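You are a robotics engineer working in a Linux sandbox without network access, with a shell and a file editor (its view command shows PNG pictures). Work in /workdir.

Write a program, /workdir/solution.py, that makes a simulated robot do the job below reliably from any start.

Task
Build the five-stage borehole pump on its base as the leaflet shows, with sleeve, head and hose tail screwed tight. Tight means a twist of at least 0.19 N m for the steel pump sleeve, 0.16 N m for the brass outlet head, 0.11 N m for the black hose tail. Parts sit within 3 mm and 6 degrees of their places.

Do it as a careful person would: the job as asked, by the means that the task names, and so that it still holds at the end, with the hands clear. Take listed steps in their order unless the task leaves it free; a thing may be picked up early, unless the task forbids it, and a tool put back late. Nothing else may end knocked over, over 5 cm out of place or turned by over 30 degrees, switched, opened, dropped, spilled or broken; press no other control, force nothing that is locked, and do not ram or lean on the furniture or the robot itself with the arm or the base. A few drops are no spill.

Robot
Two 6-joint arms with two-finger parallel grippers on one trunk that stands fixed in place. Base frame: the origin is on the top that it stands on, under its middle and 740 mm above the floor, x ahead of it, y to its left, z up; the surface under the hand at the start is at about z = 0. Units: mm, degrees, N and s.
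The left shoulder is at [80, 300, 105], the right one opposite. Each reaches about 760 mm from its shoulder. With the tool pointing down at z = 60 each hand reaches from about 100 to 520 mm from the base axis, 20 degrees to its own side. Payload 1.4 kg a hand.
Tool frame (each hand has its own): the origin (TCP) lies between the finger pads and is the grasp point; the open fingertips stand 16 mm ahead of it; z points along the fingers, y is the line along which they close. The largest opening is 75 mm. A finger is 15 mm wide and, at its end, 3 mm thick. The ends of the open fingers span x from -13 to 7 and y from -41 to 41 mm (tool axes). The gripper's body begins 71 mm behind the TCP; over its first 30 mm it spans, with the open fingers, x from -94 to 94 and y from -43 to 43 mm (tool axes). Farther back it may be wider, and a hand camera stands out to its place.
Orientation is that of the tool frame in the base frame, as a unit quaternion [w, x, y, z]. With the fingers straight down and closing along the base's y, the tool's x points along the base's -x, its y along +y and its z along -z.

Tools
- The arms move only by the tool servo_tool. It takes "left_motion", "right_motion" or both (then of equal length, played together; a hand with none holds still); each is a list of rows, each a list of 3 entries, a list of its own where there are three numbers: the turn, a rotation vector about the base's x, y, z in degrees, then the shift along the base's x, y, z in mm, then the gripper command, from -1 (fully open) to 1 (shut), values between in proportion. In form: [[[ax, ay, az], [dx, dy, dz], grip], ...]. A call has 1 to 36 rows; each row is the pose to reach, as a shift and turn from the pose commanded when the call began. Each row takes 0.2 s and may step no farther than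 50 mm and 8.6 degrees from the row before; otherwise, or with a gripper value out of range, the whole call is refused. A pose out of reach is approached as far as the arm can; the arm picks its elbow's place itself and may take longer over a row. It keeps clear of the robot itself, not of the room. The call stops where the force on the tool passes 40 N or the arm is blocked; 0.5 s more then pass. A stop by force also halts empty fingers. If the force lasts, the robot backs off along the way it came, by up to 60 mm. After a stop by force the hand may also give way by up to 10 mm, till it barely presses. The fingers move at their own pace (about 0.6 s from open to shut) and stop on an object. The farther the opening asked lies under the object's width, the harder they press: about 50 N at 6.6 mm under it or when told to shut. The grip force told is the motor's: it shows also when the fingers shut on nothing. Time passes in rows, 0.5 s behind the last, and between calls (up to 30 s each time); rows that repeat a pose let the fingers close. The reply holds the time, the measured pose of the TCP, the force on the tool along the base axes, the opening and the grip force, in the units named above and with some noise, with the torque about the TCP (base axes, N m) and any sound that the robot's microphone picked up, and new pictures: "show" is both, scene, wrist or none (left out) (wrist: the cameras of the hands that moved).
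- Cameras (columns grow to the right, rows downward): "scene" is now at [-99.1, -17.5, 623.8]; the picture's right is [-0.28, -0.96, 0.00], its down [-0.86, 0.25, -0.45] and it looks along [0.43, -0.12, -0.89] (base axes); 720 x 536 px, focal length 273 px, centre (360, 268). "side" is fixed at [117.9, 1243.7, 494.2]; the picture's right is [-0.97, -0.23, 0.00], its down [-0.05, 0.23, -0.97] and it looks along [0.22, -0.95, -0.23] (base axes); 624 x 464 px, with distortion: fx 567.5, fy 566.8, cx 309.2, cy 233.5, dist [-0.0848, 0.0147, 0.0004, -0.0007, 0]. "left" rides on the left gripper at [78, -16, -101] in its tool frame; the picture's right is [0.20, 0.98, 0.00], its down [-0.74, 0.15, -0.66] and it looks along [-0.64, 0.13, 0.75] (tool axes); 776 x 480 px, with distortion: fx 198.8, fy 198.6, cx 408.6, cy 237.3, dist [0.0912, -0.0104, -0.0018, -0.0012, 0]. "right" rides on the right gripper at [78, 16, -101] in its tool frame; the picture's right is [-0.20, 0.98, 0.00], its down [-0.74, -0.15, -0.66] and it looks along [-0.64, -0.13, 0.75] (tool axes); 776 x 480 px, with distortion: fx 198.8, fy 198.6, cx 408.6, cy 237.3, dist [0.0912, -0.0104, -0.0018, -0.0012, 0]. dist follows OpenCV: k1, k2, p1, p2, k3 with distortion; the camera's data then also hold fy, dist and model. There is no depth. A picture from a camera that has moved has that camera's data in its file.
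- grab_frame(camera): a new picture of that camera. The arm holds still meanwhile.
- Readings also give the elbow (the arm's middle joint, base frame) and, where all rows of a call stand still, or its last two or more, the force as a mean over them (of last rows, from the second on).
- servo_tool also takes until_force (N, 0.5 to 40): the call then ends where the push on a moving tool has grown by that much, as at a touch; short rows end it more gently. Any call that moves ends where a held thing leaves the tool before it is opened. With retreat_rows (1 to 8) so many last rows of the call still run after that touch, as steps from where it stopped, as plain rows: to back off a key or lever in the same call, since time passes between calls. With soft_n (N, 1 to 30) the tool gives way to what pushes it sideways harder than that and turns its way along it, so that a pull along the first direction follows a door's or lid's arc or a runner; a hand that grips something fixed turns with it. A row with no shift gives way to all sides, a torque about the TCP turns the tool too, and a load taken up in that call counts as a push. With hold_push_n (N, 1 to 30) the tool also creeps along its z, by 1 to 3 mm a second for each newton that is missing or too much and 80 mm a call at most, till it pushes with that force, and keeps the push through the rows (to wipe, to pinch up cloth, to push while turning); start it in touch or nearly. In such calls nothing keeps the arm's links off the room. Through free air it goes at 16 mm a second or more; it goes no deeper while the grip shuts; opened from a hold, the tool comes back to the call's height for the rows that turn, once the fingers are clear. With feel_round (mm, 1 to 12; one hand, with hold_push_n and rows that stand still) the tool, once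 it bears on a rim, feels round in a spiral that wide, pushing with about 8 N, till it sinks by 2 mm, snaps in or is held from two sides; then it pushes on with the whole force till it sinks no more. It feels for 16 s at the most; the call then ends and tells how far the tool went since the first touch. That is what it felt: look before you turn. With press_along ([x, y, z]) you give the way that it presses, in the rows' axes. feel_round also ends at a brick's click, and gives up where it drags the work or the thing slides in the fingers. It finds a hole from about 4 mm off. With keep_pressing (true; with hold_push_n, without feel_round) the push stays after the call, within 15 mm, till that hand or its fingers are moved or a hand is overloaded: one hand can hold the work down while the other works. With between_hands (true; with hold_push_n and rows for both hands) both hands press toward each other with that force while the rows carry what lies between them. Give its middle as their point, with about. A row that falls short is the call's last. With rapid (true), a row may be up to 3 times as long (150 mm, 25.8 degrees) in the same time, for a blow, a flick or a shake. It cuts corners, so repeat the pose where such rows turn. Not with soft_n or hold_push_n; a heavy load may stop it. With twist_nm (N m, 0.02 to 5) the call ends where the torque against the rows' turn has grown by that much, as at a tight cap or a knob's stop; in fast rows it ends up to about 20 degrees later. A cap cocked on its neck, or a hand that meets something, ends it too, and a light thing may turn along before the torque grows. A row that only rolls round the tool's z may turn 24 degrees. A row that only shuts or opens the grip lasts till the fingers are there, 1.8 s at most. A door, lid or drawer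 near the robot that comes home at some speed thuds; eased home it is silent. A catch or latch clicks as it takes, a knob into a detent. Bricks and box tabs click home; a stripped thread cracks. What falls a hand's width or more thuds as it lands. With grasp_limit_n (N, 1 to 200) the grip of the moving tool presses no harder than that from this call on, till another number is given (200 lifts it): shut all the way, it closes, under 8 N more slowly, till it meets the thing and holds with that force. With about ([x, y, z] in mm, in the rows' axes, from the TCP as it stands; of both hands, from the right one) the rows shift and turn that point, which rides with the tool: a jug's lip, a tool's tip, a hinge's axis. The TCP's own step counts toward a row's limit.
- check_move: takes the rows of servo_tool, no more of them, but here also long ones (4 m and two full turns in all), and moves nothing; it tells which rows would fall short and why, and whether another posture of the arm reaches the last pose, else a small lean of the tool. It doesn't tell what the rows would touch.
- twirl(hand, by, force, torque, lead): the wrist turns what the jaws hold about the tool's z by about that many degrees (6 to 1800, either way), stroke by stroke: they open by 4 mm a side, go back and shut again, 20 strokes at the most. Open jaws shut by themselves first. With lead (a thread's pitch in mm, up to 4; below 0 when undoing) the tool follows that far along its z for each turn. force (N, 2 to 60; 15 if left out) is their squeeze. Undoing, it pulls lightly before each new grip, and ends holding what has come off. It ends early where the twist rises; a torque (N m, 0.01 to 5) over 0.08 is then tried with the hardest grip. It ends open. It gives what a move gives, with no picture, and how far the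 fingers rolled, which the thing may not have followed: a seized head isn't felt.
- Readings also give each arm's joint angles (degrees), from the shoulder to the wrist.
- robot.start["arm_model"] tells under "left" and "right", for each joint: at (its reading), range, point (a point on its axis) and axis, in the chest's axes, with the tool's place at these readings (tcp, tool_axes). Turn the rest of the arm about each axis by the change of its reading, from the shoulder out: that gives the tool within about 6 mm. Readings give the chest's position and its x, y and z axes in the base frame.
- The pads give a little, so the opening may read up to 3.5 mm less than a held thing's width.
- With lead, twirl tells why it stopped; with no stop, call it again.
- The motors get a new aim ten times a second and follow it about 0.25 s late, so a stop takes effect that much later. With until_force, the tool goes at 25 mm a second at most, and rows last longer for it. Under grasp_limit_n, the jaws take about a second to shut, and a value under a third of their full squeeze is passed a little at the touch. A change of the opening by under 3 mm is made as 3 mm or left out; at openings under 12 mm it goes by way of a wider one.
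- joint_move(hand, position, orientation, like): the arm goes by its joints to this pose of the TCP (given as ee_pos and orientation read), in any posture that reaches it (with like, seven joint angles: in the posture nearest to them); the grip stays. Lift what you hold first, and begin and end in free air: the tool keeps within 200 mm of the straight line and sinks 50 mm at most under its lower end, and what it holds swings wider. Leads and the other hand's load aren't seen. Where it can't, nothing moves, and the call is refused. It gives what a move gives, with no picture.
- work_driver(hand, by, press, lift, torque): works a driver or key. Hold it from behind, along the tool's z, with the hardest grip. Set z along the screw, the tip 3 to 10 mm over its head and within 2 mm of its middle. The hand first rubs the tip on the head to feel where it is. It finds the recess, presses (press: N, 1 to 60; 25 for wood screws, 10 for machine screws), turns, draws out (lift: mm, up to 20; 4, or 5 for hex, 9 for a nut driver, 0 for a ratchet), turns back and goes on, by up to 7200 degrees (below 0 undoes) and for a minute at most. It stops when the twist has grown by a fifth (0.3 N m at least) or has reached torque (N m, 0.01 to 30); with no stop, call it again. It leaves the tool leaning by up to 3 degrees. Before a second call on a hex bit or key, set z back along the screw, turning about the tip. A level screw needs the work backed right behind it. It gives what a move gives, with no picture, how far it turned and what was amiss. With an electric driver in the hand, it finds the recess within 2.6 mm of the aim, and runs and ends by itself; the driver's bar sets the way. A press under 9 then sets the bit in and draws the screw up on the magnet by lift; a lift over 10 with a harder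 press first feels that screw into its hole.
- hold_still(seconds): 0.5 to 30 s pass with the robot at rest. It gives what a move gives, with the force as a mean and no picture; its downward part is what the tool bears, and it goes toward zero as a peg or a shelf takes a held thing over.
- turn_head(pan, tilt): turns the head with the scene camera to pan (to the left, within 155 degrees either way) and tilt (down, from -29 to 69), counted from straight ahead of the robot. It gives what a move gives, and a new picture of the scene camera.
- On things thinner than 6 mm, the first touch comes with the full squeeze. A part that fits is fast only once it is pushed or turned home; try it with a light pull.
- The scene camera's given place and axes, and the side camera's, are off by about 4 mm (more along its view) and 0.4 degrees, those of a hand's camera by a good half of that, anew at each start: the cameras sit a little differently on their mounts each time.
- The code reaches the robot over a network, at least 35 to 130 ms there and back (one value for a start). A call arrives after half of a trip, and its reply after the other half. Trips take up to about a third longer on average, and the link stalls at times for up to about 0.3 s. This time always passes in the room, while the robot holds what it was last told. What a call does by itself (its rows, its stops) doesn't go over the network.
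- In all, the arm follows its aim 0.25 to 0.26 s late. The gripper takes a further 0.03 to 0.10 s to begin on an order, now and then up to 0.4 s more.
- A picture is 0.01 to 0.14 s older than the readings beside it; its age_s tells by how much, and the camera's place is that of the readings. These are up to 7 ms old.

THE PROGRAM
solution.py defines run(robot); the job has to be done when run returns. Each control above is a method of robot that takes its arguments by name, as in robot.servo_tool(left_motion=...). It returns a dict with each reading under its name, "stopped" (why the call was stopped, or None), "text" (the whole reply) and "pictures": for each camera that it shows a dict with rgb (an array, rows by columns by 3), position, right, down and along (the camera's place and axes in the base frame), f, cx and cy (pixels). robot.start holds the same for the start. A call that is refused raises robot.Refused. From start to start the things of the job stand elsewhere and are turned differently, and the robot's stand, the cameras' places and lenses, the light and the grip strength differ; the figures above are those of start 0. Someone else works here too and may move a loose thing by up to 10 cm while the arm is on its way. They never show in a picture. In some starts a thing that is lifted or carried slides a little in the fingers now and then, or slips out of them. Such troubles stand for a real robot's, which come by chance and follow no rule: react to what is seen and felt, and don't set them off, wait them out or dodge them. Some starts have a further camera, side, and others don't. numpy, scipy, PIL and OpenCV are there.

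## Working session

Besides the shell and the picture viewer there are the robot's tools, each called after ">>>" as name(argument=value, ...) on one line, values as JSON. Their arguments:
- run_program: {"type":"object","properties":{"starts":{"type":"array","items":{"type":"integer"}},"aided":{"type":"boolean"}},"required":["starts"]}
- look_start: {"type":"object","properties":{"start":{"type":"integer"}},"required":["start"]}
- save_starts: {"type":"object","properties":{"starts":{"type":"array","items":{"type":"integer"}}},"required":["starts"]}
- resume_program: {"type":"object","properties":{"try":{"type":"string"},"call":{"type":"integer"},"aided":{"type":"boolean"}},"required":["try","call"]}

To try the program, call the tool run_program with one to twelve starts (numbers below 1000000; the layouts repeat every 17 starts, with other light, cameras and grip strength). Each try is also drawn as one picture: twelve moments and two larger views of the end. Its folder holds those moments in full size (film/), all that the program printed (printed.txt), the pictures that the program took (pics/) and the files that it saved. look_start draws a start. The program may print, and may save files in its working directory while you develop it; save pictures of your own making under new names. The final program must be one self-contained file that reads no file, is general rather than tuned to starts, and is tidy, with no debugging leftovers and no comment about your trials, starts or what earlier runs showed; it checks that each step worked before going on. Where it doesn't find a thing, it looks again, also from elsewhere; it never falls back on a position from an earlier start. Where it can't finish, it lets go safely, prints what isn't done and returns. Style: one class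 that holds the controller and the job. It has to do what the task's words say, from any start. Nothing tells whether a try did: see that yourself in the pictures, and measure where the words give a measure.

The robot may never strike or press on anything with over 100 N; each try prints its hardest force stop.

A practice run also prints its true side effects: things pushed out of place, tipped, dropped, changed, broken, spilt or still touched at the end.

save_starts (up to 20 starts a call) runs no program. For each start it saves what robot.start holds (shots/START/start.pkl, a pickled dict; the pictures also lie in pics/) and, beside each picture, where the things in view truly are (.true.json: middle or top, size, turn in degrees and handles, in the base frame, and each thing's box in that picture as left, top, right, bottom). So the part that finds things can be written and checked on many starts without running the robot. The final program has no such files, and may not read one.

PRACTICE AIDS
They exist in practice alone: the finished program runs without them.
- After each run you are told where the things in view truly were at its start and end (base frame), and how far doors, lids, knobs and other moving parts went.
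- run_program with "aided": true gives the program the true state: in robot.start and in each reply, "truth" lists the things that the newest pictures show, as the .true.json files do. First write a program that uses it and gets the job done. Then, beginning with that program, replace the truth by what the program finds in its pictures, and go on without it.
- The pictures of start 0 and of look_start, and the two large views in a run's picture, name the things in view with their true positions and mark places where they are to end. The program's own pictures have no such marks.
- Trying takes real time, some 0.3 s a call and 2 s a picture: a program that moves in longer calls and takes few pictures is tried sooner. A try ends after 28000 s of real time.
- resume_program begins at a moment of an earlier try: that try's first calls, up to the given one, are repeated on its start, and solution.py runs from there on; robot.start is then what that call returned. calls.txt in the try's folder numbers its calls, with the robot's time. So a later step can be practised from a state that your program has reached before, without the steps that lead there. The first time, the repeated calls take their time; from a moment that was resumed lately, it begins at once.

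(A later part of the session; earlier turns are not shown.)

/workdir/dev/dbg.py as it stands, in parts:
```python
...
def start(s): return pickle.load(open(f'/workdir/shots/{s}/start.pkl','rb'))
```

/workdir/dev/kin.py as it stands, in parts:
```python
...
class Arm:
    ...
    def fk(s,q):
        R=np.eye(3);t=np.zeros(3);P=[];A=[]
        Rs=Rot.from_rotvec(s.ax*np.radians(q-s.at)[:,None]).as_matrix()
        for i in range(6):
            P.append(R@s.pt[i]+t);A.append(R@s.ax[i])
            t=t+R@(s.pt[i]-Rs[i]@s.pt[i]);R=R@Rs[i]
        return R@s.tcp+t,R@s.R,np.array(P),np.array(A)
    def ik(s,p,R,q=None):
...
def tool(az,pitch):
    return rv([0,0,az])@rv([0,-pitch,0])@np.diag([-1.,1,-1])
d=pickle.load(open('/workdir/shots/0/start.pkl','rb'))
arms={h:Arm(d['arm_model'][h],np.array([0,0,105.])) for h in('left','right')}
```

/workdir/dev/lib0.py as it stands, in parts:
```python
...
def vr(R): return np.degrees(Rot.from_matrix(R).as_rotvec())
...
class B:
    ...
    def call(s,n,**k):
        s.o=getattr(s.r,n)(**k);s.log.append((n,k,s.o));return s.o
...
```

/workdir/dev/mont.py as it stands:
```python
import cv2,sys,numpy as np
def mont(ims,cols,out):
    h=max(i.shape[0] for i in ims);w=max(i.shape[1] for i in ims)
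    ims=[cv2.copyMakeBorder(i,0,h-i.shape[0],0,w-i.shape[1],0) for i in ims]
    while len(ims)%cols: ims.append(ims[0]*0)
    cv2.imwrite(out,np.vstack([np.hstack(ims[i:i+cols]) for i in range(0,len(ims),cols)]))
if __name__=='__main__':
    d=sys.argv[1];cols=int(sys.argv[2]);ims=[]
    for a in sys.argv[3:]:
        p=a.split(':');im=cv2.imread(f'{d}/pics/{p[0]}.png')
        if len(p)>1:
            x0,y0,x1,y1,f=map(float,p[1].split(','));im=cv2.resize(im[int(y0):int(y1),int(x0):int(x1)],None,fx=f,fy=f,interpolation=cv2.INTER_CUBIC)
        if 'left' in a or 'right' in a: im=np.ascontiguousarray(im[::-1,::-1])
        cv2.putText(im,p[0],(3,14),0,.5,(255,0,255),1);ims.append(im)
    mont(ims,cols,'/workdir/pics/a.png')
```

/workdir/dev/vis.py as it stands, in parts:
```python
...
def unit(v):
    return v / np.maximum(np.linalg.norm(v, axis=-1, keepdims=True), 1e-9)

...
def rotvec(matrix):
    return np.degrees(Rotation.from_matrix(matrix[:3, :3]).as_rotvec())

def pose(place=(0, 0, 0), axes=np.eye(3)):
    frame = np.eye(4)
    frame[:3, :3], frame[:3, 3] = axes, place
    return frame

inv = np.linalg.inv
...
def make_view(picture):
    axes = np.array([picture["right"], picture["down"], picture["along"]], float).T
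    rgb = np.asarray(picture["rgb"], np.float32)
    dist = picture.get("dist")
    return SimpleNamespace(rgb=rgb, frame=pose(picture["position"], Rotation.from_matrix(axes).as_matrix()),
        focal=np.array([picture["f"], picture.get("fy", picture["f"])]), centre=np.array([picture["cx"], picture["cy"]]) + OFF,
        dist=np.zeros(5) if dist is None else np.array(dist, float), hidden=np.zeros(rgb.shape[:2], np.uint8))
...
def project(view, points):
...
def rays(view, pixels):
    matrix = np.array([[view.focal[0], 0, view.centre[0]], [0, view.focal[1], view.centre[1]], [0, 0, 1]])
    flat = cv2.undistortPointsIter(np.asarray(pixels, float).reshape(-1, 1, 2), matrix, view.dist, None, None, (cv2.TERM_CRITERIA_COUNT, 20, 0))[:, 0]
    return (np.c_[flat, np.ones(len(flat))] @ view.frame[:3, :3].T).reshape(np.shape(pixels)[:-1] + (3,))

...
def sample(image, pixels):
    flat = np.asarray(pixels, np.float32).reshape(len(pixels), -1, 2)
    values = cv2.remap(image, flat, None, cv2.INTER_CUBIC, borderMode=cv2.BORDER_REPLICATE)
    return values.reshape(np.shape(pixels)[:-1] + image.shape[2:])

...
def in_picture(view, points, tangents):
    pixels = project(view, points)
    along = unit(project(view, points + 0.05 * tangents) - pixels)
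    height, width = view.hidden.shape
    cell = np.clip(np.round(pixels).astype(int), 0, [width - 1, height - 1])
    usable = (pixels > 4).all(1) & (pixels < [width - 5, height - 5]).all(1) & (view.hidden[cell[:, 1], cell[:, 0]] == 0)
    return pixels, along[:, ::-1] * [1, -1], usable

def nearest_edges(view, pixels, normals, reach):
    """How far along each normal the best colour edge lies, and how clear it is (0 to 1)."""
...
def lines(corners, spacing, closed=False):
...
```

View /workdir/start0/pics/000_scene.png

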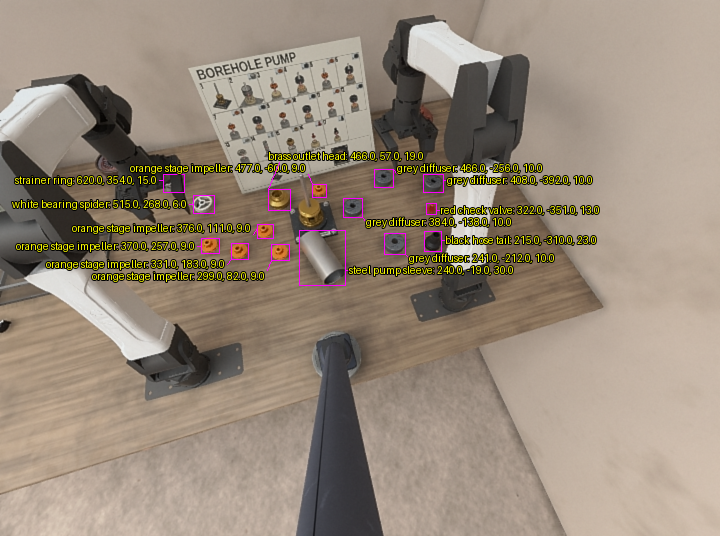

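```bash
cd /workdir; ls pics runs/005_start0 runs/004_start2 runs/006_start2 runs/006_start2/*; cat dev/e3.py dev/t13.py; cat runs/006_start2/calls.txt | head
```

```text
runs/006_start2/calls.txt
runs/006_start2/film.png
runs/006_start2/printed.txt
runs/006_start2/solution.py

pics:
a.png
m0.png
m1.png
m2.png

runs/004_start2:
calls.txt
film.png
fr.pkl
log.pkl
printed.txt
solution.py

runs/005_start0:
calls.txt
film.png
log.pkl
printed.txt
solution.py

runs/006_start2:
calls.txt
film
film.png
pics
printed.txt
solution.py

runs/006_start2/film:
00_0s.png
01_0s.png
02_6s.png
03_6s.png
04_12s.png
05_12s.png
06_19s.png
07_19s.png
08_25s.png
09_25s.png
10_28s.png
11_28s.png

runs/006_start2/pics:
000_left.json
000_left.png
000_right.json
000_right.png
000_scene.json
000_scene.png
000_side.json
000_side.png
import sys;sys.path.insert(0,'/workdir/dev')
from kin import Arm
import vis
def run(robot):
    b=B(robot)
    try:
        arms={h:Arm(robot.start['arm_model'][h],np.array([0,0,105.])) for h in SH}
        def jm(h,q,**k):
            a=arms[h];q0=np.delete(b.o[h+'_joint angles'],2);p0,R0=a.fk(q0)[:2];rows=[]
            p1,R1=a.fk(np.array(q,float))[:2]
            n=int(max(np.linalg.norm(vr(R1@R0.T))/6,np.linalg.norm(p1-p0)/35,abs(q-q0).max()/10))+1
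            for f in list(np.linspace(0,1,n+1)[1:])+[1]:
                p,R=a.fk(q0+f*(q-q0))[:2];rows.append([vr(R@R0.T).tolist(),(p-p0).tolist(),-1])
            b.call('servo_tool',**{h+'_motion':rows},**k)
            if b.o['stopped']: print(b.o['stopped'])
        park=np.array([-15,-45,100,55,90,0.])
        for h in SH: jm(h,park)
        o=b.call('turn_head',pan=0,tilt=54)
        base=vis.find_base(vis.make_view(o['pictures']['scene'])).frame[:3,3]
        for h in SH:
            az=azim(h,base)
            for back,z,pitch,da in[(90,240,35,0),(90,150,35,0),(80,150,40,-35),(80,150,40,35),(60,130,55,0),(40,130,35,0),(60,220,30,0),(0,220,35,0),(90,260,40,0)]:
                u=np.array([np.cos(np.radians(az+da)),np.sin(np.radians(az+da)),0])
                for pp in range(pitch,80,4):
                    q,m=arms[h].ik(base-u*back+[0,0,z],tool(az+da,pp))
                    if m>3: break
                jm(h,q,**({'show':'wrist'} if z<250 else {}))
            jm(h,park)
    finally: b.save()
from ba import *
from kin import Arm
from scipy.optimize import least_squares
items=pickle.load(open('/tmp/items2.pkl','rb'))
# scale from table parts seen in the same hand pictures
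BY={0:-20.3,4:-120.5,10:79.8}
rat=[]
for I in items:
    if I['score']<.6: continue
    v=I['v'];v.rgb=v.rgb.astype(np.float32);B=pose((372.5,BY[I['s']],0),I['B'][:3,:3]);F0=v.frame.copy()
    Fb=I['F'].copy();rel=inv(Fb)@v.frame;rel[:3,3]*=.963;v.frame=B@rel
    for k,c,t in truth(I['s']):
        if k not in('impeller','spider'): continue
        F=pose((*c[:2],0));u=project(v,c);D=np.linalg.norm(c-v.frame[:3,3])
        if not(30<u[0]<740 and 30<u[1]<300 and D<330 and (c-v.frame[:3,3])@v.frame[:3,2]>60): continue
        r=find(v,part_edges(k),F,[4,4,.01,.01,.01,.01],(0,0,8),tries=0)
        if r.score>.55: rat.append((*(c[:2]-B[:2,3]),*(r.frame[:2,3]-B[:2,3]),I['s']))
    v.frame=F0
rat=np.array(rat)
for s in BY:
    a=rat[rat[:,4]==s];z=a[:,0]+1j*a[:,1];w=a[:,2]+1j*a[:,3];c=np.linalg.lstsq(np.c_[w,w*0+1],z,rcond=None)[0];print(s,len(a),abs(c[0])*.963*60,np.degrees(np.angle(c[0])),c[1],abs(np.c_[w,w*0+1]@c-z).std())
for sc in(56.5,57,57.5,58,58.5):
  tot=0
  for s in(0,4,10):
   for h in('left','right'):
    J=[I for I in items if I['s']==s and I['h']==h and I['score']>.55];a=Arm(J[0]['model'],np.array([0,0,105.]))
    for I in J:
        p,R=a.fk(I['q'])[:2];rel=inv(I['F'])@I['v'].frame;rel[:3,3]*=sc/60
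        I['M']=inv(pose(p,R))@I['v'].frame;I['C']=pose((372.5,BY[s],0),I['B'][:3,:3])@rel
    def res(x):
        r=[]
        for I in J:
            p,R=a.fk(I['q']+x[:6])[:2];C=nudged(pose(p,R)@I['M']@pose(x[9:12]),np.r_[x[6:8],0,0,0,0]);Ct=pose(I['B'][:3,3])@pose(axes=rot([0,0,x[8]]))@pose(-I['B'][:3,3])@I['C']
            r+=list((C[:3,3]-Ct[:3,3])/1)+list(rotvec(C@inv(Ct))/.3)
        return np.r_[r,x[:6]/3,x[6:8]/1,x[8]/.5,x[9:]/1.5]
    r=least_squares(res,np.zeros(12));e=r.fun[:-12].reshape(-1,6)*[1,1,1,.3,.3,.3];tot+=r.cost
    if sc==57.5:print(s,h,len(J),r.x,'rms',e.std(0))
  print(sc,tot)
1 1.9 s servo_tool
2 3.4 s servo_tool
3 6.5 s servo_tool
4 9.5 s servo_tool
5 12.5 s servo_tool
6 15.5 s servo_tool
7 18.5 s servo_tool
8 21.5 s servo_tool
9 24.5 s servo_tool
10 27.6 s servo_tool
```

```bash
cd /workdir/dev; export OMP_NUM_THREADS=1; python3 -c "
import pickle,numpy as np
from kin import *
np.set_printoptions(precision=2,suppress=True,linewidth=200)
for h in arms:
  a=arms[h]
  p,R,P,A=a.fk(np.array([0,0,90,0,90,0.]))
  print(h,p);print(R);print(P);print(A)
print(d['arm_model']['left'])
print([k for k in d])
L=pickle.load(open('/workdir/runs/004_start2/log.pkl','rb'))
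for i,(n,k,o) in enumerate(L):
  if o.get('pictures'): print(i,n,list(o['pictures']),o.get('left_ee_pos'),o.get('right_ee_pos'))
print(L[3][2]['text'])
print(L[0][2]['truth'][:3])
"
```

```text
left [565.39 300.04 385.13]
[[ 0. -0.  1.]
 [ 0.  1.  0.]
 [-1.  0.  0.]]
[[ 60.   300.    64.1 ]
 [ 80.   299.99 105.  ]
 [ 80.01 299.94 369.09]
 [325.   299.96 429.09]
 [399.03 300.04 468.52]
 [434.3  300.04 429.09]]
[[ 0.  0. -1.]
 [-0.  1.  0.]
 [-0.  1.  0.]
 [-0.  1.  0.]
 [-0. -0.  1.]
 [-1. -0. -0.]]
right [ 565.19 -299.93  385.01]
[[-0. -0.  1.]
 [-0.  1.  0.]
 [-1. -0. -0.]]
[[  60.   -300.     64.1 ]
 [  80.   -299.99  105.  ]
 [  80.02 -299.96  369.01]
 [ 324.97 -299.93  428.99]
 [ 398.95 -299.99  468.49]
 [ 434.28 -300.01  428.98]]
[[ 0.  0.  1.]
 [-0.  1.  0.]
 [-0.  1.  0.]
 [-0.  1.  0.]
 [ 0. -0. -1.]
 [ 1.  0. -0.]]
{'at': [0.55, 24.71, 0.0, 76.19, 79.2, 89.39, 0.66], 'range': [[-148.0, 173.0], [-88.0, 118.0], [0.0, 0.0], [2.0, 175.0], [-88.0, 88.0], [2.0, 178.0], [-118.0, 118.0]], 'point': [[60.0, 300.0, -40.9], [80.0, 299.8, 0.0], [80.0, 299.8, 0.0], [190.4, 298.7, 239.9], [442.3, 296.3, 252.5], [481.6, 296.0, 178.4], [442.1, 296.0, 143.2]], 'axis': [[0.0, 0.0, -1.0], [0.0095, 1.0, 0.0], [0.0, 0.0, 0.0], [0.0095, 1.0, 0.0], [0.0095, 1.0, 0.0], [1.0, -0.0095, -0.0017], [0.0018, 0.0106, 0.9999]], 'slides': [False, False, False, False, False, False, False], 'tcp': [397.9, 294.5, 12.2], 'tool_axes': [[-1.0, -0.002, 0.0018], [-0.002, 0.9999, -0.0106], [-0.0018, -0.0106, -0.9999]]}
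['stopped', 'text', 'clock', 'left_ee_pos', 'left_orientation', 'left_force', 'left_moment', 'left_opening', 'left_finger_force', 'left_joint angles', 'left_elbow', 'right_ee_pos', 'right_orientation', 'right_force', 'right_moment', 'right_opening', 'right_finger_force', 'right_joint angles', 'right_elbow', 'chest position', 'chest axes', 'head pan, tilt', 'pictures', 'arm_model']
0 start ['scene', 'right', 'left', 'side'] [398.1, 293.8, 117.0] [397.9, -293.9, 125.2]
4 servo_tool ['left'] [356.5, 341.2, 75.4] [397.6, -294.4, 230.8]
7 servo_tool ['left'] [429.8, 236.5, 72.3] [397.4, -294.3, 230.6]
10 servo_tool ['left'] [564.7, 358.9, 60.2] [397.2, -294.2, 230.6]
13 servo_tool ['right'] [581.6, 360.4, 171.0] [266.3, -322.3, 73.8]
16 servo_tool ['right'] [581.8, 360.6, 171.1] [481.7, -234.6, 87.5]
19 servo_tool ['right'] [581.9, 360.7, 171.1] [490.9, -127.3, 85.4]
clock: 4.6
left_ee_pos: [350.0, 337.8, 145.6]
left_orientation: [0.244, -0.067, 0.967, 0.015]
left_force: [0.8, 0.3, 0.0]
left_moment: [-0.05, 0.01, 0.05]
left_opening: 75.1
left_finger_force: 0.1
left_joint angles: [-7.5, -11.9, 0.0, 112.3, 51.3, 90.1, 0.5]
left_elbow: [25.9, 295.0, 363.0]
right_ee_pos: [397.6, -294.4, 230.9]
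right_orientation: [0.252, 0.0, 0.968, 0.004]
right_force: [1.8, -0.5, 1.7]
right_moment: [0.01, 0.05, 0.02]
right_opening: 75.1
right_finger_force: 0.0
right_joint angles: [0.8, 1.0, 0.0, 81.1, 68.8, 89.9, 0.7]
right_elbow: [84.0, -300.0, 369.1]
left joints allow a turn about the tool's z of: [120.0, -120.0]
chest position: [-0.1, -0.2, 104.9]
chest axes: [[1.0, 0.0, 0.0], [0.0, 1.0, 0.0], [0.0, 0.0, 1.0]]
head pan, tilt: [-1.6, 55.4]
[{'name': 'strainer ring', 'centre': [576.0, 360.0, 15.0], 'size': [60.0, 60.0, 30.0], 'yaw': 161.0, 'tilt': 0, 'foot_top_z': [0.0, 30.0]}, {'name': 'orange stage impeller', 'centre': [291.0, 51.0, 9.0], 'size': [41.0, 42.0, 19.0], 'yaw': 86.0, 'tilt': 0, 'foot_top_z': [0.0, 19.0]}, {'name': 'grey diffuser', 'centre': [133.0, -34.0, 10.0], 'size': [54.0, 54.0, 19.0], 'yaw': 129.0, 'tilt': 0, 'foot_top_z': [0.0, 19.0]}]
```

```bash
cd /workdir/dev; export OMP_NUM_THREADS=1; cat > t15.py <<'E'
from dbg import *
L=pickle.load(open('/workdir/runs/004_start2/log.pkl','rb'))
ims=[]
for i in (4,7,10,13,16,19):
    p=list(L[i][2]['pictures'].values())[0]
    im=p['rgb'][::-1,::-1,::-1][150:450,170:570]
    ims.append(cv2.resize(im,None,fx=1.6,fy=1.6,interpolation=cv2.INTER_CUBIC))
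mont(ims,3,'/workdir/pics/a.png')
E
python3 t15.py
```

```text
(no output)
```

View /workdir/pics/a.png

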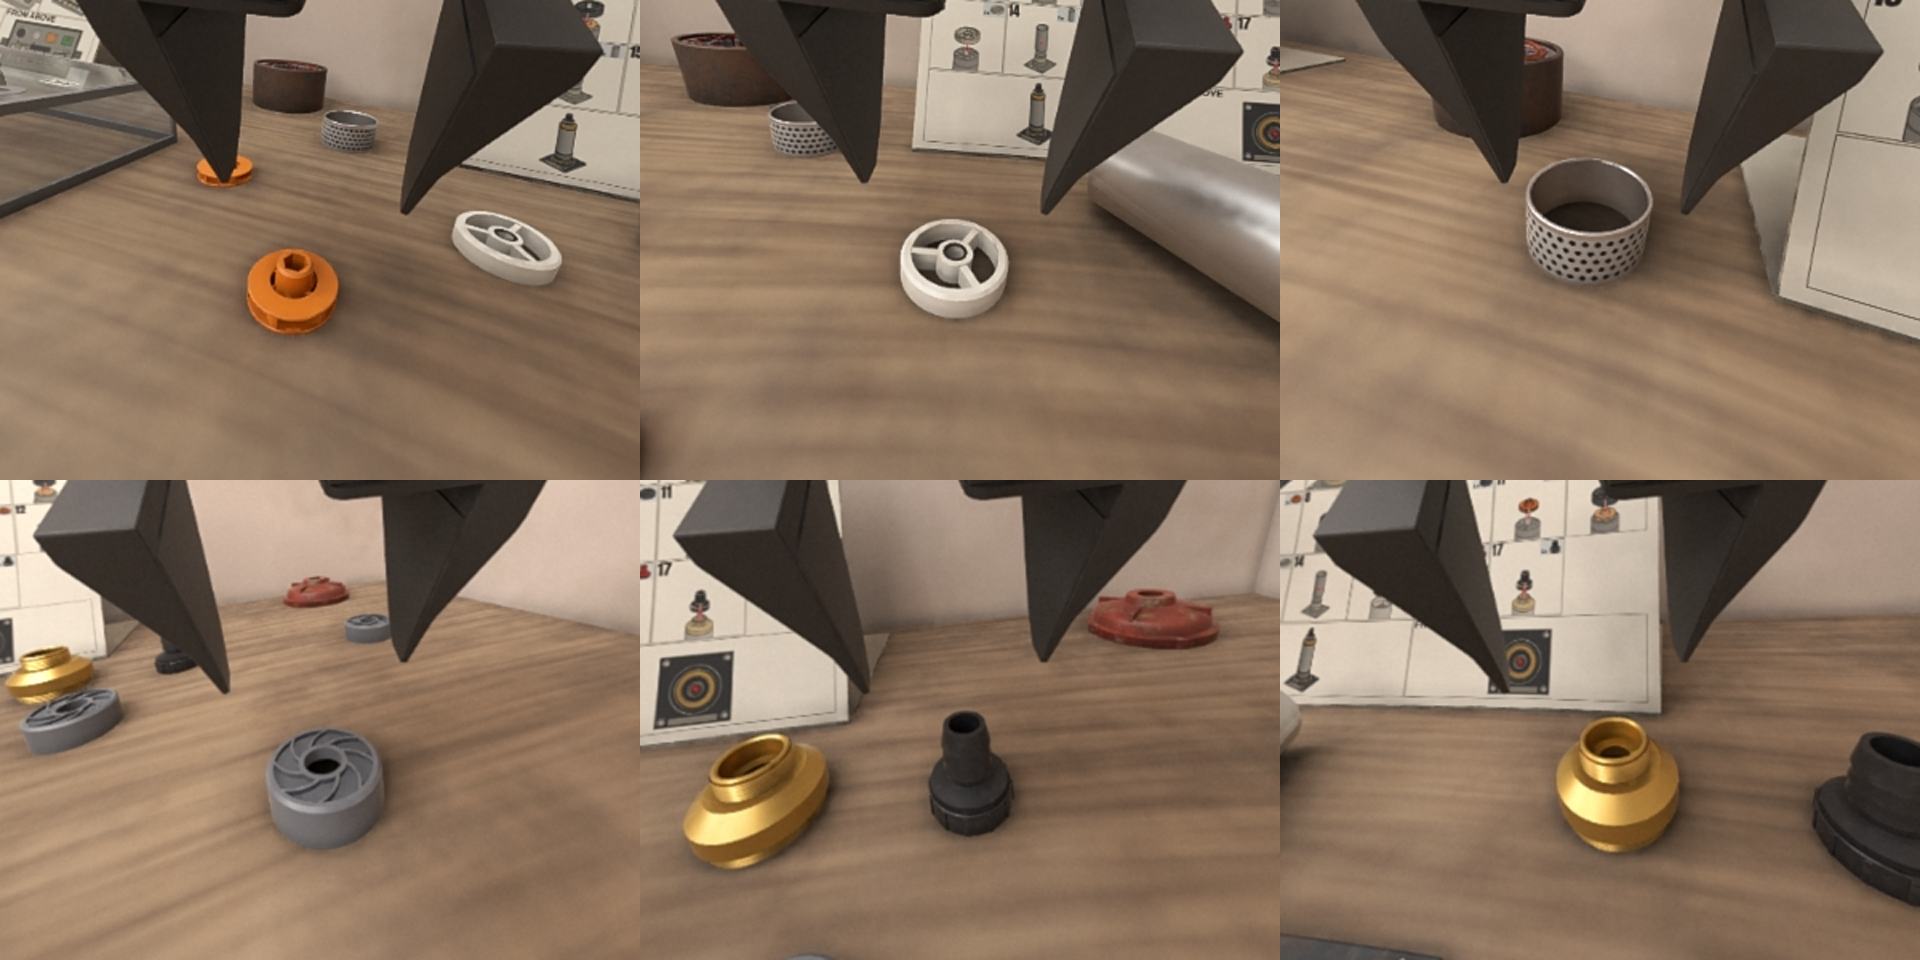

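```bash
cd /workdir/dev; export OMP_NUM_THREADS=1; cat > t16.py <<'E'
from dbg import *
from vis import *
ims=[];store={}
for h in('left','right'):
    acc=[];Ms=[];fs=[]
    for s in range(17):
        d=start(s);v=make_view(d['pictures'][h])
        T=pose(d[h+'_ee_pos'],Rotation.from_quat(np.roll(d[h+'_orientation'],-1)).as_matrix())
        M=inv(T)@v.frame;Ms.append(M);fs.append([*v.focal,*v.centre,*v.dist,d[h+'_opening']])
        if s==0: v0=make_view(d['pictures'][h]);v0.frame=M
        v.frame=M
        g=np.mgrid[200:440:.25,280:540:.25].transpose(1,2,0)[...,::-1]
        acc.append(sample(v.rgb,project(v,M[:3,3]+100*rays(v0,g))))
    print(np.array([m[:3,3] for m in Ms]).mean(0),np.array([m[:3,3] for m in Ms]).std(0),np.array([rotvec(m) for m in Ms]).std(0),np.array(fs).mean(0),np.array(fs).std(0))
    m=np.mean(acc,0);ims.append(np.clip(m[::-1,::-1,::-1]*1.6,0,255).astype(np.uint8))
mont(ims,2,'/workdir/pics/a.png')
E
python3 t16.py
```

```text
[  78.26  -15.97 -100.77] [0.35 0.2  0.16] [0.05 0.08 0.05] [198.8  198.6  408.6  237.3    0.09  -0.01  -0.    -0.     0.    75.02] [0.   0.   0.   0.   0.   0.   0.   0.   0.   0.09]
[  78.11   16.08 -100.35] [0.18 0.2  0.18] [0.06 0.06 0.06] [198.8  198.6  408.6  237.3    0.09  -0.01  -0.    -0.     0.    75.02] [0.   0.   0.   0.   0.   0.   0.   0.   0.   0.09]
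```

View /workdir/pics/a.png

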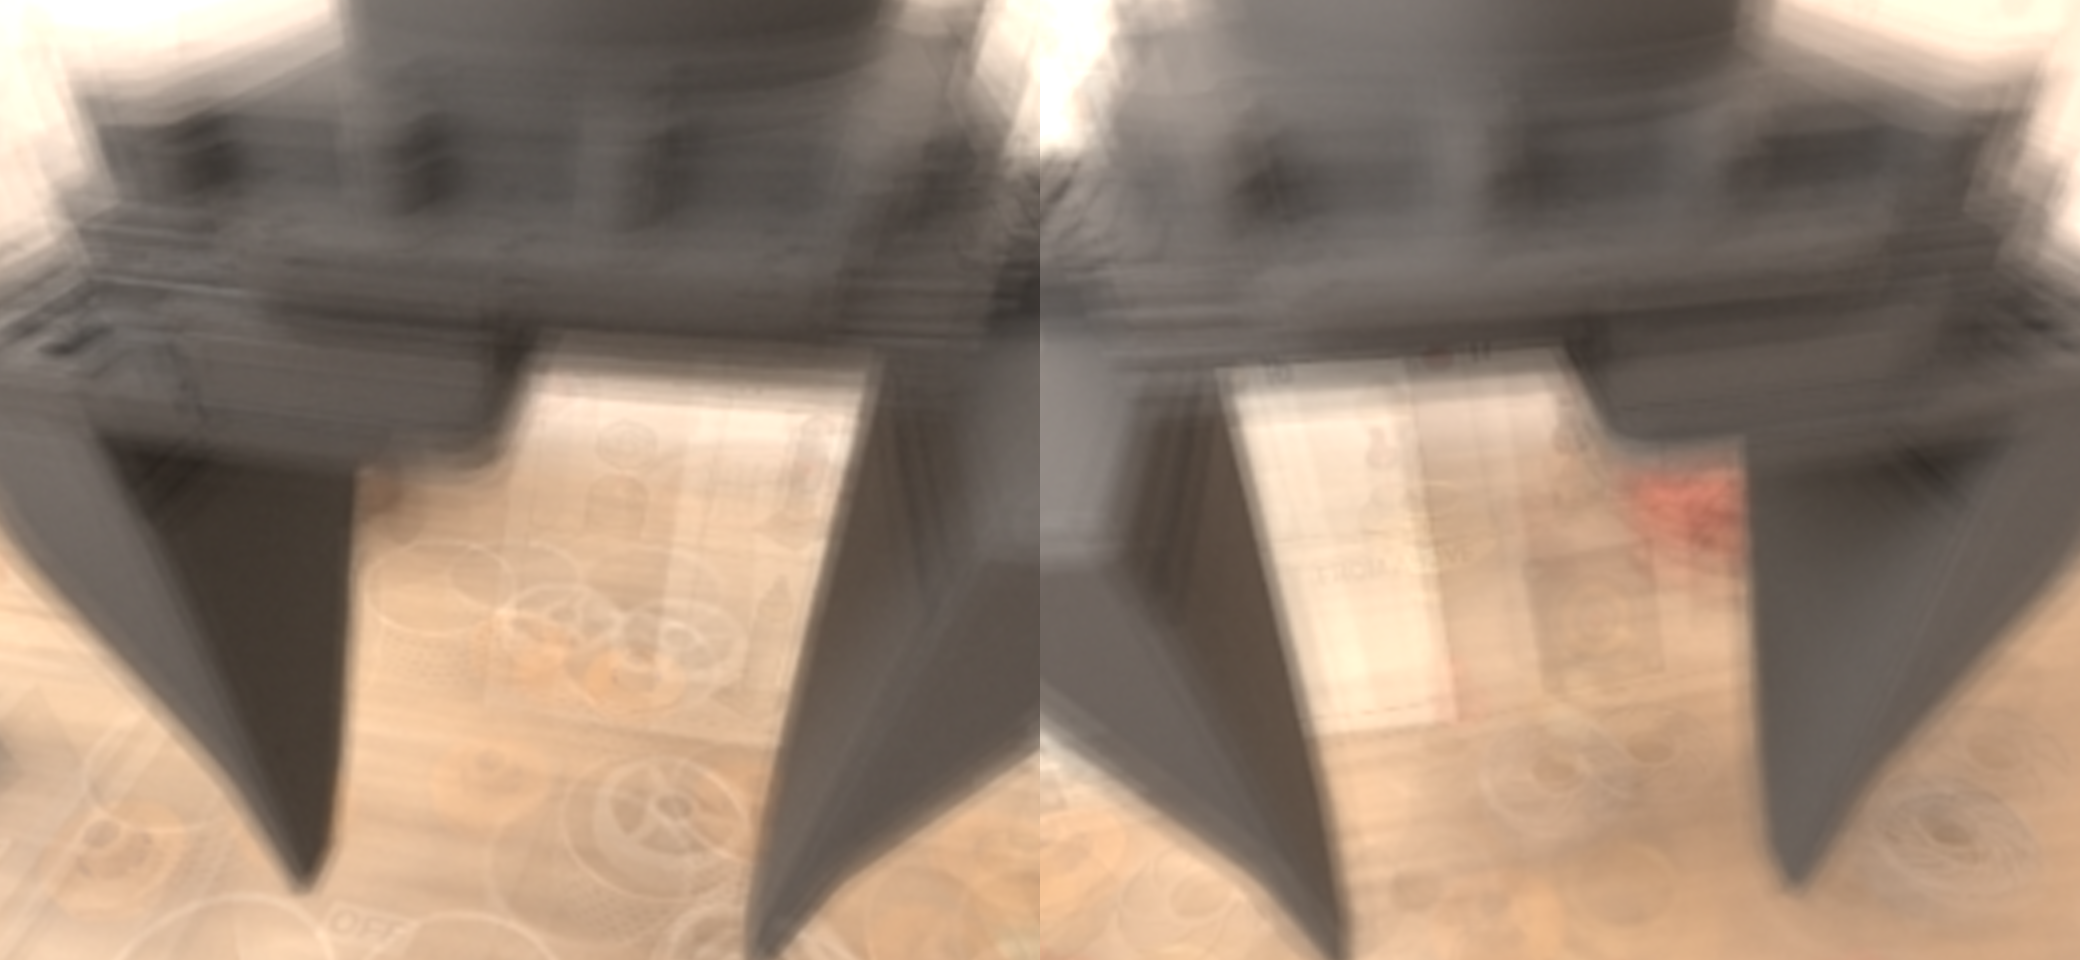

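```bash
cd /workdir/dev; export OMP_NUM_THREADS=1; cat > t17.py <<'E'
from dbg import *
from vis import *
from scipy.optimize import least_squares
Vs=[]
for h in('left','right'):
    sg=-1 if h=='left' else 1
    Ms=[]
    for s in range(17):
        d=start(s);v=make_view(d['pictures'][h])
        T=pose(d[h+'_ee_pos'],Rotation.from_quat(np.roll(d[h+'_orientation'],-1)).as_matrix())
        v.frame=inv(T)@v.frame;v.frame[:3,3]=(78.2,16*sg,-100.6);v.h=h;Vs.append(v)
# polyline (x,t,z): rear inner up, tip, front outer up
P=np.array([(-30,0,-20),(-13,0,3),(-5,0,14.5),(6,0,15.5),(7,2.5,14.5),(9,6,0),(11,13,-25)],float)
def edges_for(P):
    def edges(view,frame):
        L=[lines(P*[1,s,1]+[0,37.5*s,0],1.2) for s in(-1,1)]
        return tuple(map(np.vstack,zip(*L)))
    return edges
def seg(P,n=8):
    out=[]
    for s in(-1,1):
        Q=P*[1,s,1]+[0,37.5*s,0]
        for a,b in zip(Q,Q[1:]):
            f=(np.arange(n)[:,None]+.5)/n;out.append(np.c_[a+f*(b-a),unit(b-a)+0*f])
    return np.vstack(out)
X=np.zeros((len(Vs),3));P0=P.copy()
for it,reach in enumerate((7,5,4,3,2.5,2,2)):
    S=seg(P);obs=[]
    for v,x in zip(Vs,X):
        px,n,u=in_picture(v,S[:,:3]+x,S[:,3:]);g,c=nearest_edges(v,px,n,reach);obs.append((px+g[:,None]*n,n,c))
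    def res(z):
        Pn=z[:P.size].reshape(-1,3).copy();Xn=z[P.size:].reshape(-1,3);S=seg(Pn)
        r=[((project(v,S[:,:3]+x)-o[0])*o[1]).sum(1)*o[2] for v,x,o in zip(Vs,Xn,obs)]
        w=np.ones_like(P)/2;w[:4,1]=5
        return np.r_[np.concatenate(r),((Pn-P0)*w).ravel(),Xn.ravel()/1.2,Xn.mean(0)*20]
    r=least_squares(res,np.r_[P.ravel(),X.ravel()],loss='soft_l1',f_scale=.5,max_nfev=6)
    P=r.x[:P.size].reshape(-1,3);X=r.x[P.size:].reshape(-1,3)
    print(it,np.abs(r.fun).mean(),X.std(0))
print(P);print(X[:17].mean(0),X[17:].mean(0))
ims=[]
for k in(0,1,17,18):
    v=Vs[k];im=cv2.resize(v.rgb[200:440,280:540,::-1].astype(np.uint8),None,fx=3,fy=3,interpolation=cv2.INTER_CUBIC)
    for u in (project(v,seg(P)[:,:3]+X[k])-[280,200]+.5)*3-.5: cv2.circle(im,tuple(np.round(u*16).astype(int)),16,(0,255,0),-1,cv2.LINE_AA,4)
    ims.append(im[::-1,::-1])
mont(ims,2,'/workdir/pics/a.png')
E
python3 t17.py
```

```text
0 0.7690526522224772 [1.36 1.14 1.1 ]
1 0.36351695438313064 [1.92 1.15 1.96]
2 0.25705581605266564 [2.   1.18 2.09]
3 0.21871680324195636 [2.01 1.18 2.1 ]
4 0.1873045298606364 [2.   1.18 2.1 ]
5 0.17622376785391547 [2.   1.19 2.09]
6 0.17606085244656 [2.   1.19 2.08]
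[[-30.72   0.63 -15.95]
 [-15.2   -0.22   2.11]
 [ -3.93  -0.23  14.23]
 [  5.93  -0.02  14.7 ]
 [  6.86   2.33  14.31]
 [  7.05   7.06 -12.84]
 [  7.19  12.05 -25.3 ]]
[-0.51 -0.19  0.17] [ 0.51 -0.79 -0.17]
```

View /workdir/pics/a.png

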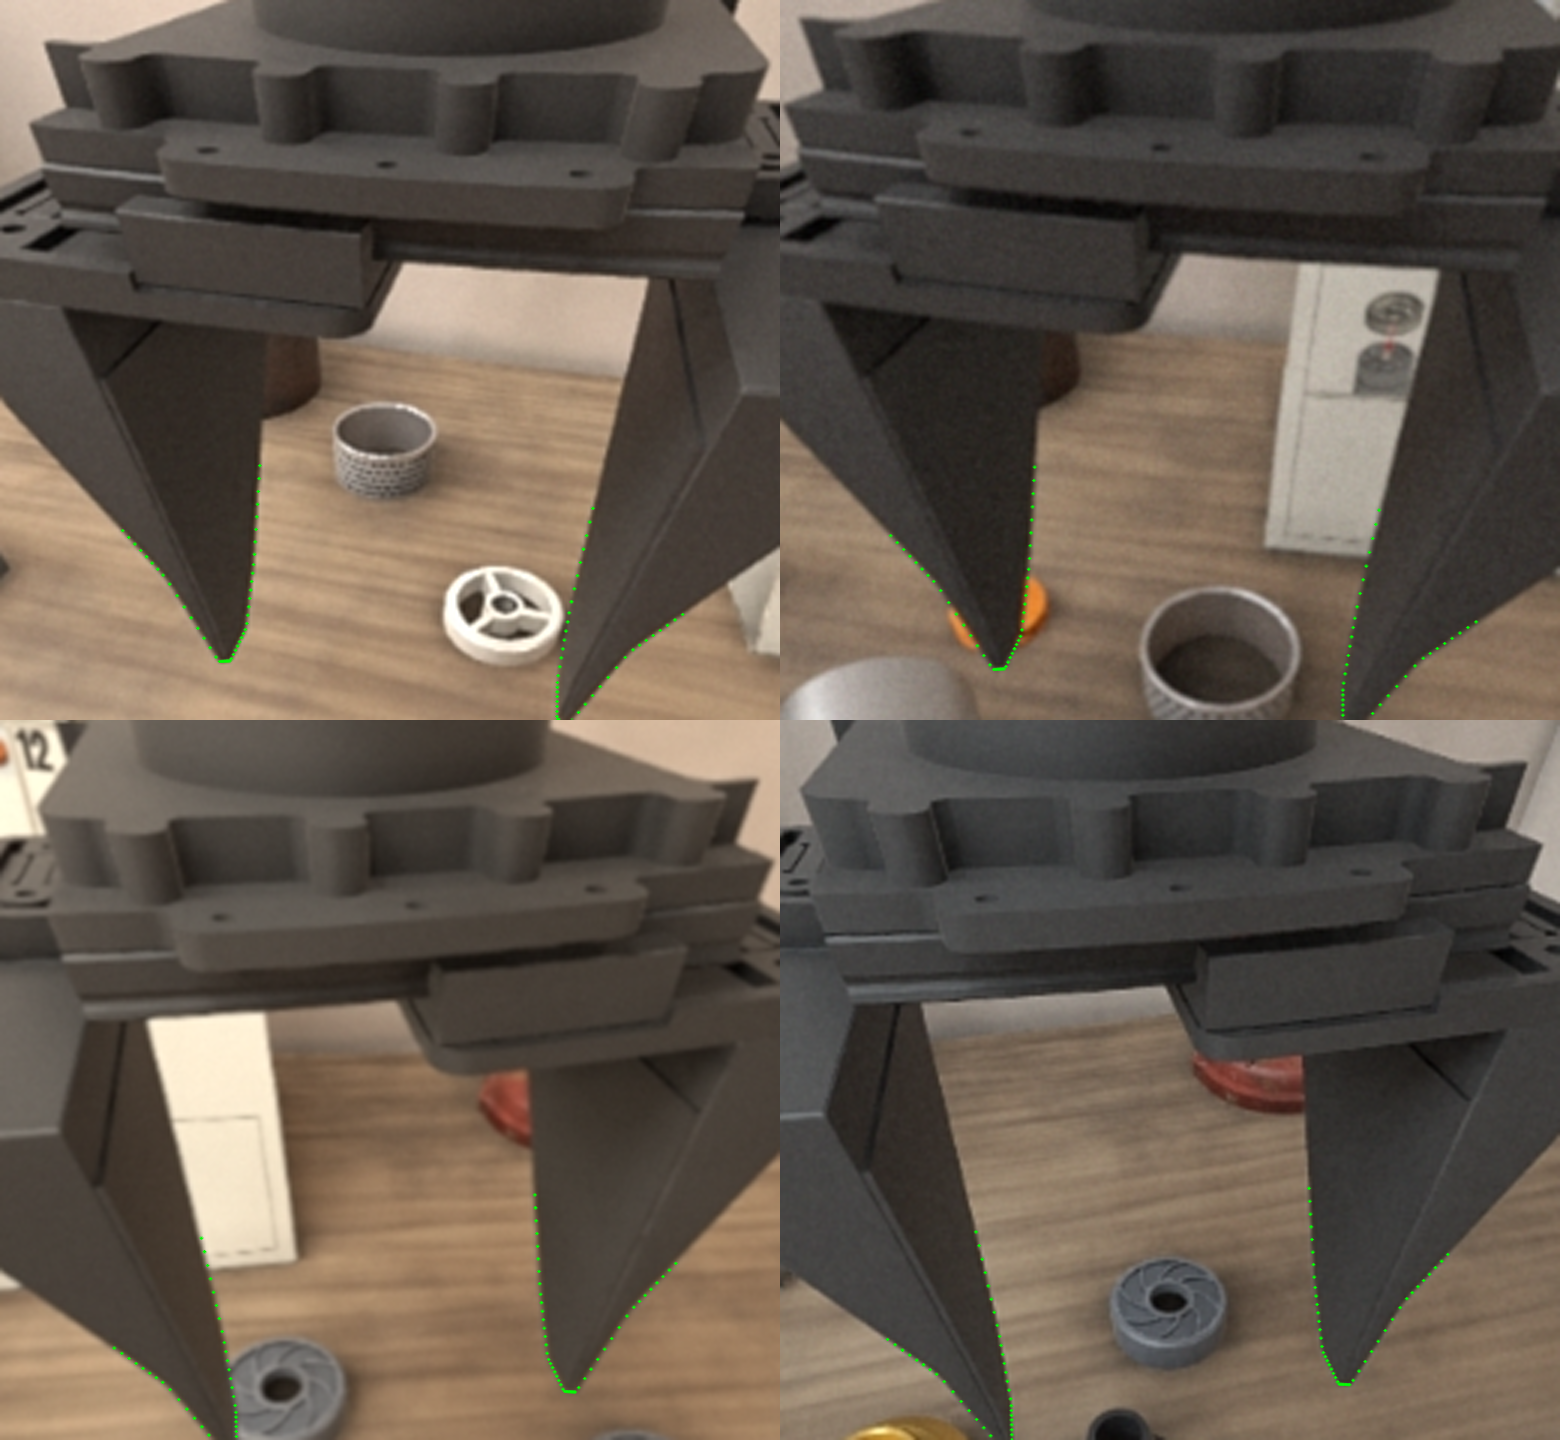

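```bash
cd /workdir
cat > dev/e5.py <<'E'
import sys;sys.path.insert(0,'/workdir/dev')
from kin import Arm
def run(robot):
    b=B(robot);rng=np.random.default_rng(1);np.set_printoptions(precision=2)
    H=('left','right');A={h:Arm(robot.start['arm_model'][h],np.array([0,0,105.])) for h in H}
    rd=lambda h:np.delete(b.o[h+'_joint angles'],2)
    cur={h:rd(h) for h in H};log=[]
    def jm(qs,tag):
        k={}
        for h in H:
            p0,R0=A[h].fk(cur[h])[:2];rows=[]
            for q in qs:
                p,R=A[h].fk(q)[:2];rows.append([vr(R@R0.T).tolist(),(p-p0).tolist(),-1])
            k[h+'_motion']=rows;cur[h]=qs[-1].copy()
        b.call('servo_tool',**k)
        log.append((tag,np.array(qs),[rd(h) for h in H],[b.o[h+'_ee_pos'] for h in H],[b.o[h+'_force']+b.o[h+'_moment'] for h in H]))
    q0=A['left'].ik(np.array([470,300,200.]),tool(0,36))[0]
    qs=cur['left'];jm([qs+(q0-qs)*f for f in np.linspace(0,1,14)[1:]],'go')
    sg=np.array([1,1,-1,1,1,1.])
    for rep,n in enumerate((2,2,8,8)):
        s=(-1)**rep*sg
        jm([q0-s*3*f for f in(.5,1,1)]+[q0-s*3*f for f in np.linspace(1,0,n+1)[1:]],'band%d'%n)
    d=np.array([.3,.9,.7,1.2,.8,.75])*sg
    for k in range(1,15): jm([q0+d*k*.25],'stepA')
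    for k in range(1,15): jm([q0+d*(14-k)*.25],'stepB')
    for k in range(1,7): jm([q0-d*(k*.25+f) for f in (-.2,-.15,-.1,-.05,0)],'stepC')
    q1=A['left'].ik(np.array([470,300,60.]),tool(0,36))[0]
    jm([q0+(q1-q0)*f for f in np.linspace(0,1,8)[1:]],'go');q0=q1
    for rep,n in enumerate((4,4)):
        s=(-1)**rep*sg
        jm([q0-s*3*f for f in(.5,1,1)]+[q0-s*3*f for f in np.linspace(1,0,n+1)[1:]],'low')
    pickle.dump(log,open('fr.pkl','wb'))
E
cat dev/lib0.py dev/e5.py > solution.py; cat dev/t10.py dev/t11.py dev/ba.py
```

```text
from ba import *
import time
items=pickle.load(open('/tmp/items.pkl','rb'))
names='half thick x0 x1 y1 bolt washer high boss zboss rfl zfl0 zfl1 rthr zthr rtop ztop rsh rtip ztip'.split()
def setter(x):
    vis.PLATE[:]=x[:8];boss,zboss,rfl,zfl0,zfl1,rthr,zthr,rtop,ztop,rsh,rtip,ztip=x[8:]
    PROFILES['base']=((0,6,0),(boss,6,0),(boss,zboss,0),(rfl,zfl0,1),(rfl,zfl1,1),(27,zfl1,0),(27,zthr,0),(rthr,zthr,1),(rthr,ztop-2,0),(rtop,ztop,1),(rsh,ztop,0),(rsh,ztip-14,0),(rtip,ztip-12,0),(rtip,ztip,1),(0,ztip,0))
    solid.cache_clear()
x=[60,6,-54,-44,39,50,7.3,7.5,41.5,21.5,33,21.5,31,27.8,59,27.3,72,5.7,4,182]
sig=np.ones(20)*3;sig[0]=.01
for rep in range(2):
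    setter(x);t=time.time()
    for I in items:
        I['v'].rgb=I['v'].rgb.astype(np.float32);I['edges']=base_edges
        r=fit(I['v'],base_edges,I['F'],[10,10,10,3,3,3]);r=refit(I['v'],base_edges,r,[10,10,10,3,3,3],I['F'],12);I['F']=r.frame;I['score']=r.score
    print(np.array([I['score'] for I in items]),(time.time()-t)/48/13)
    good=[I for I in items if I['score']>.5]
    x=dims_fit(good,names,x,setter,sig,5,verbose=False)
for I in items:
    r=fit(I['v'],base_edges,I['F'],[30,30,30,9,9,9]);I['F']=r.frame;I['W']=r.weight;I['score']=r.score
    I.pop('edges');I['v'].rgb=I['v'].rgb.astype(np.uint8)
pickle.dump(items,open('/tmp/items2.pkl','wb'))
from ba import *
from kin import Arm
from scipy.optimize import least_squares
items=pickle.load(open('/tmp/items2.pkl','rb'))
for s in(0,4,10):
  for h in('left','right'):
    J=[I for I in items if I['s']==s and I['h']==h and I['score']>.55];a=Arm(J[0]['model'],np.array([0,0,105.]))
    D=[]
    for I in J:
        o=I['o'];T=pose(o[h+'_ee_pos'],Rotation.from_quat(np.roll(o[h+'_orientation'],-1)).as_matrix());p,R=a.fk(I['q'])[:2]
        I['M']=inv(pose(p,R))@I['v'].frame;I['C']=I['B']@inv(I['F'])@I['v'].frame
        D.append(np.r_[p-T[:3,3],rotvec(R@T[:3,:3].T)])
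    def res(x):
        r=[]
        for I in J:
            p,R=a.fk(I['q']+x[:6])[:2];C=nudged(pose(p,R)@I['M']@pose(x[9:12]),np.r_[x[6:8],0,0,0,0]);Ct=pose(I['B'][:3,3])@pose(axes=rot([0,0,x[8]]))@pose(-I['B'][:3,3])@I['C']
            r+=list((C[:3,3]-Ct[:3,3])/1)+list(rotvec(C@inv(Ct))/.3)
        return np.r_[r,x[:6]/3,x[6:8]/5,x[8]/1,x[9:]/2]
    r=least_squares(res,np.zeros(12));e=r.fun[:-12].reshape(-1,6)*[1,1,1,.3,.3,.3]
    print(s,h,len(J),r.x,'rms',e.std(0),'fk-read',abs(np.array(D)).max(0))
    if s==0: print(e)
from dbg import *
from vis import *
import vis
def dims_fit(items,names,x,setter,sig,iters=5,reach=2.0,verbose=True):
    """items: dict(v,F,edges,slack,prior); x: params; setter(x)"""
    x=np.array(x,float);x0=x.copy();n=len(x)
    for it in range(iters):
        H=np.diag(1/np.array(sig,float)**2);g=H@(x0-x);sc=[]
        rc=reach*(1.5 if it<2 else 1)
        for I in items:
            setter(x);v=I['v'];r=fit(v,I['edges'],I['F'],I['slack'],(rc,1.5),I.get('prior'));F=I['F']=r.frame;sc.append(r.score);I['score']=r.score
            P,T=I['edges'](v,F)[:2];px,nn,ok=in_picture(v,apply(F,P),T@F[:3,:3].T)
            gap,cl=nearest_edges(v,px,nn,rc);w=cl*ok/(1+(gap/(.45*rc))**2)**2
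            Jp=np.array([((project(v,apply(nudged(F,.01*s),P))-px)*nn).sum(1) for s in np.eye(6)]).T/.01
            Jd=np.zeros((len(P),n))
            for k in range(n):
                for e in(1e-4,-1e-4,1e-6):
                    y=x.copy();y[k]+=e;setter(y);Q=I['edges'](v,F)[0]
                    if Q.shape==P.shape and abs(Q-P).max()<.05: Jd[:,k]=((project(v,apply(F,Q))-px)*nn).sum(1)/e;break
            A=Jp.T@(w[:,None]*Jp)+np.diag(1/np.array(I['slack'],float)**2);Bm=Jp.T@(w[:,None]*Jd);K=np.linalg.solve(A,Bm)
            H+=Jd.T@(w[:,None]*Jd)-Bm.T@K;g+=Jd.T@(w*gap)-K.T@(Jp.T@(w*gap))
        x+=np.linalg.solve(H,g);setter(x)
        if verbose: print(it,round(np.mean(sc),3))
    print(' '.join(f'{a}={b:.2f}({c:.2f})' for a,b,c in zip(names,x,np.sqrt(np.diag(np.linalg.inv(H))))))
    return x
```

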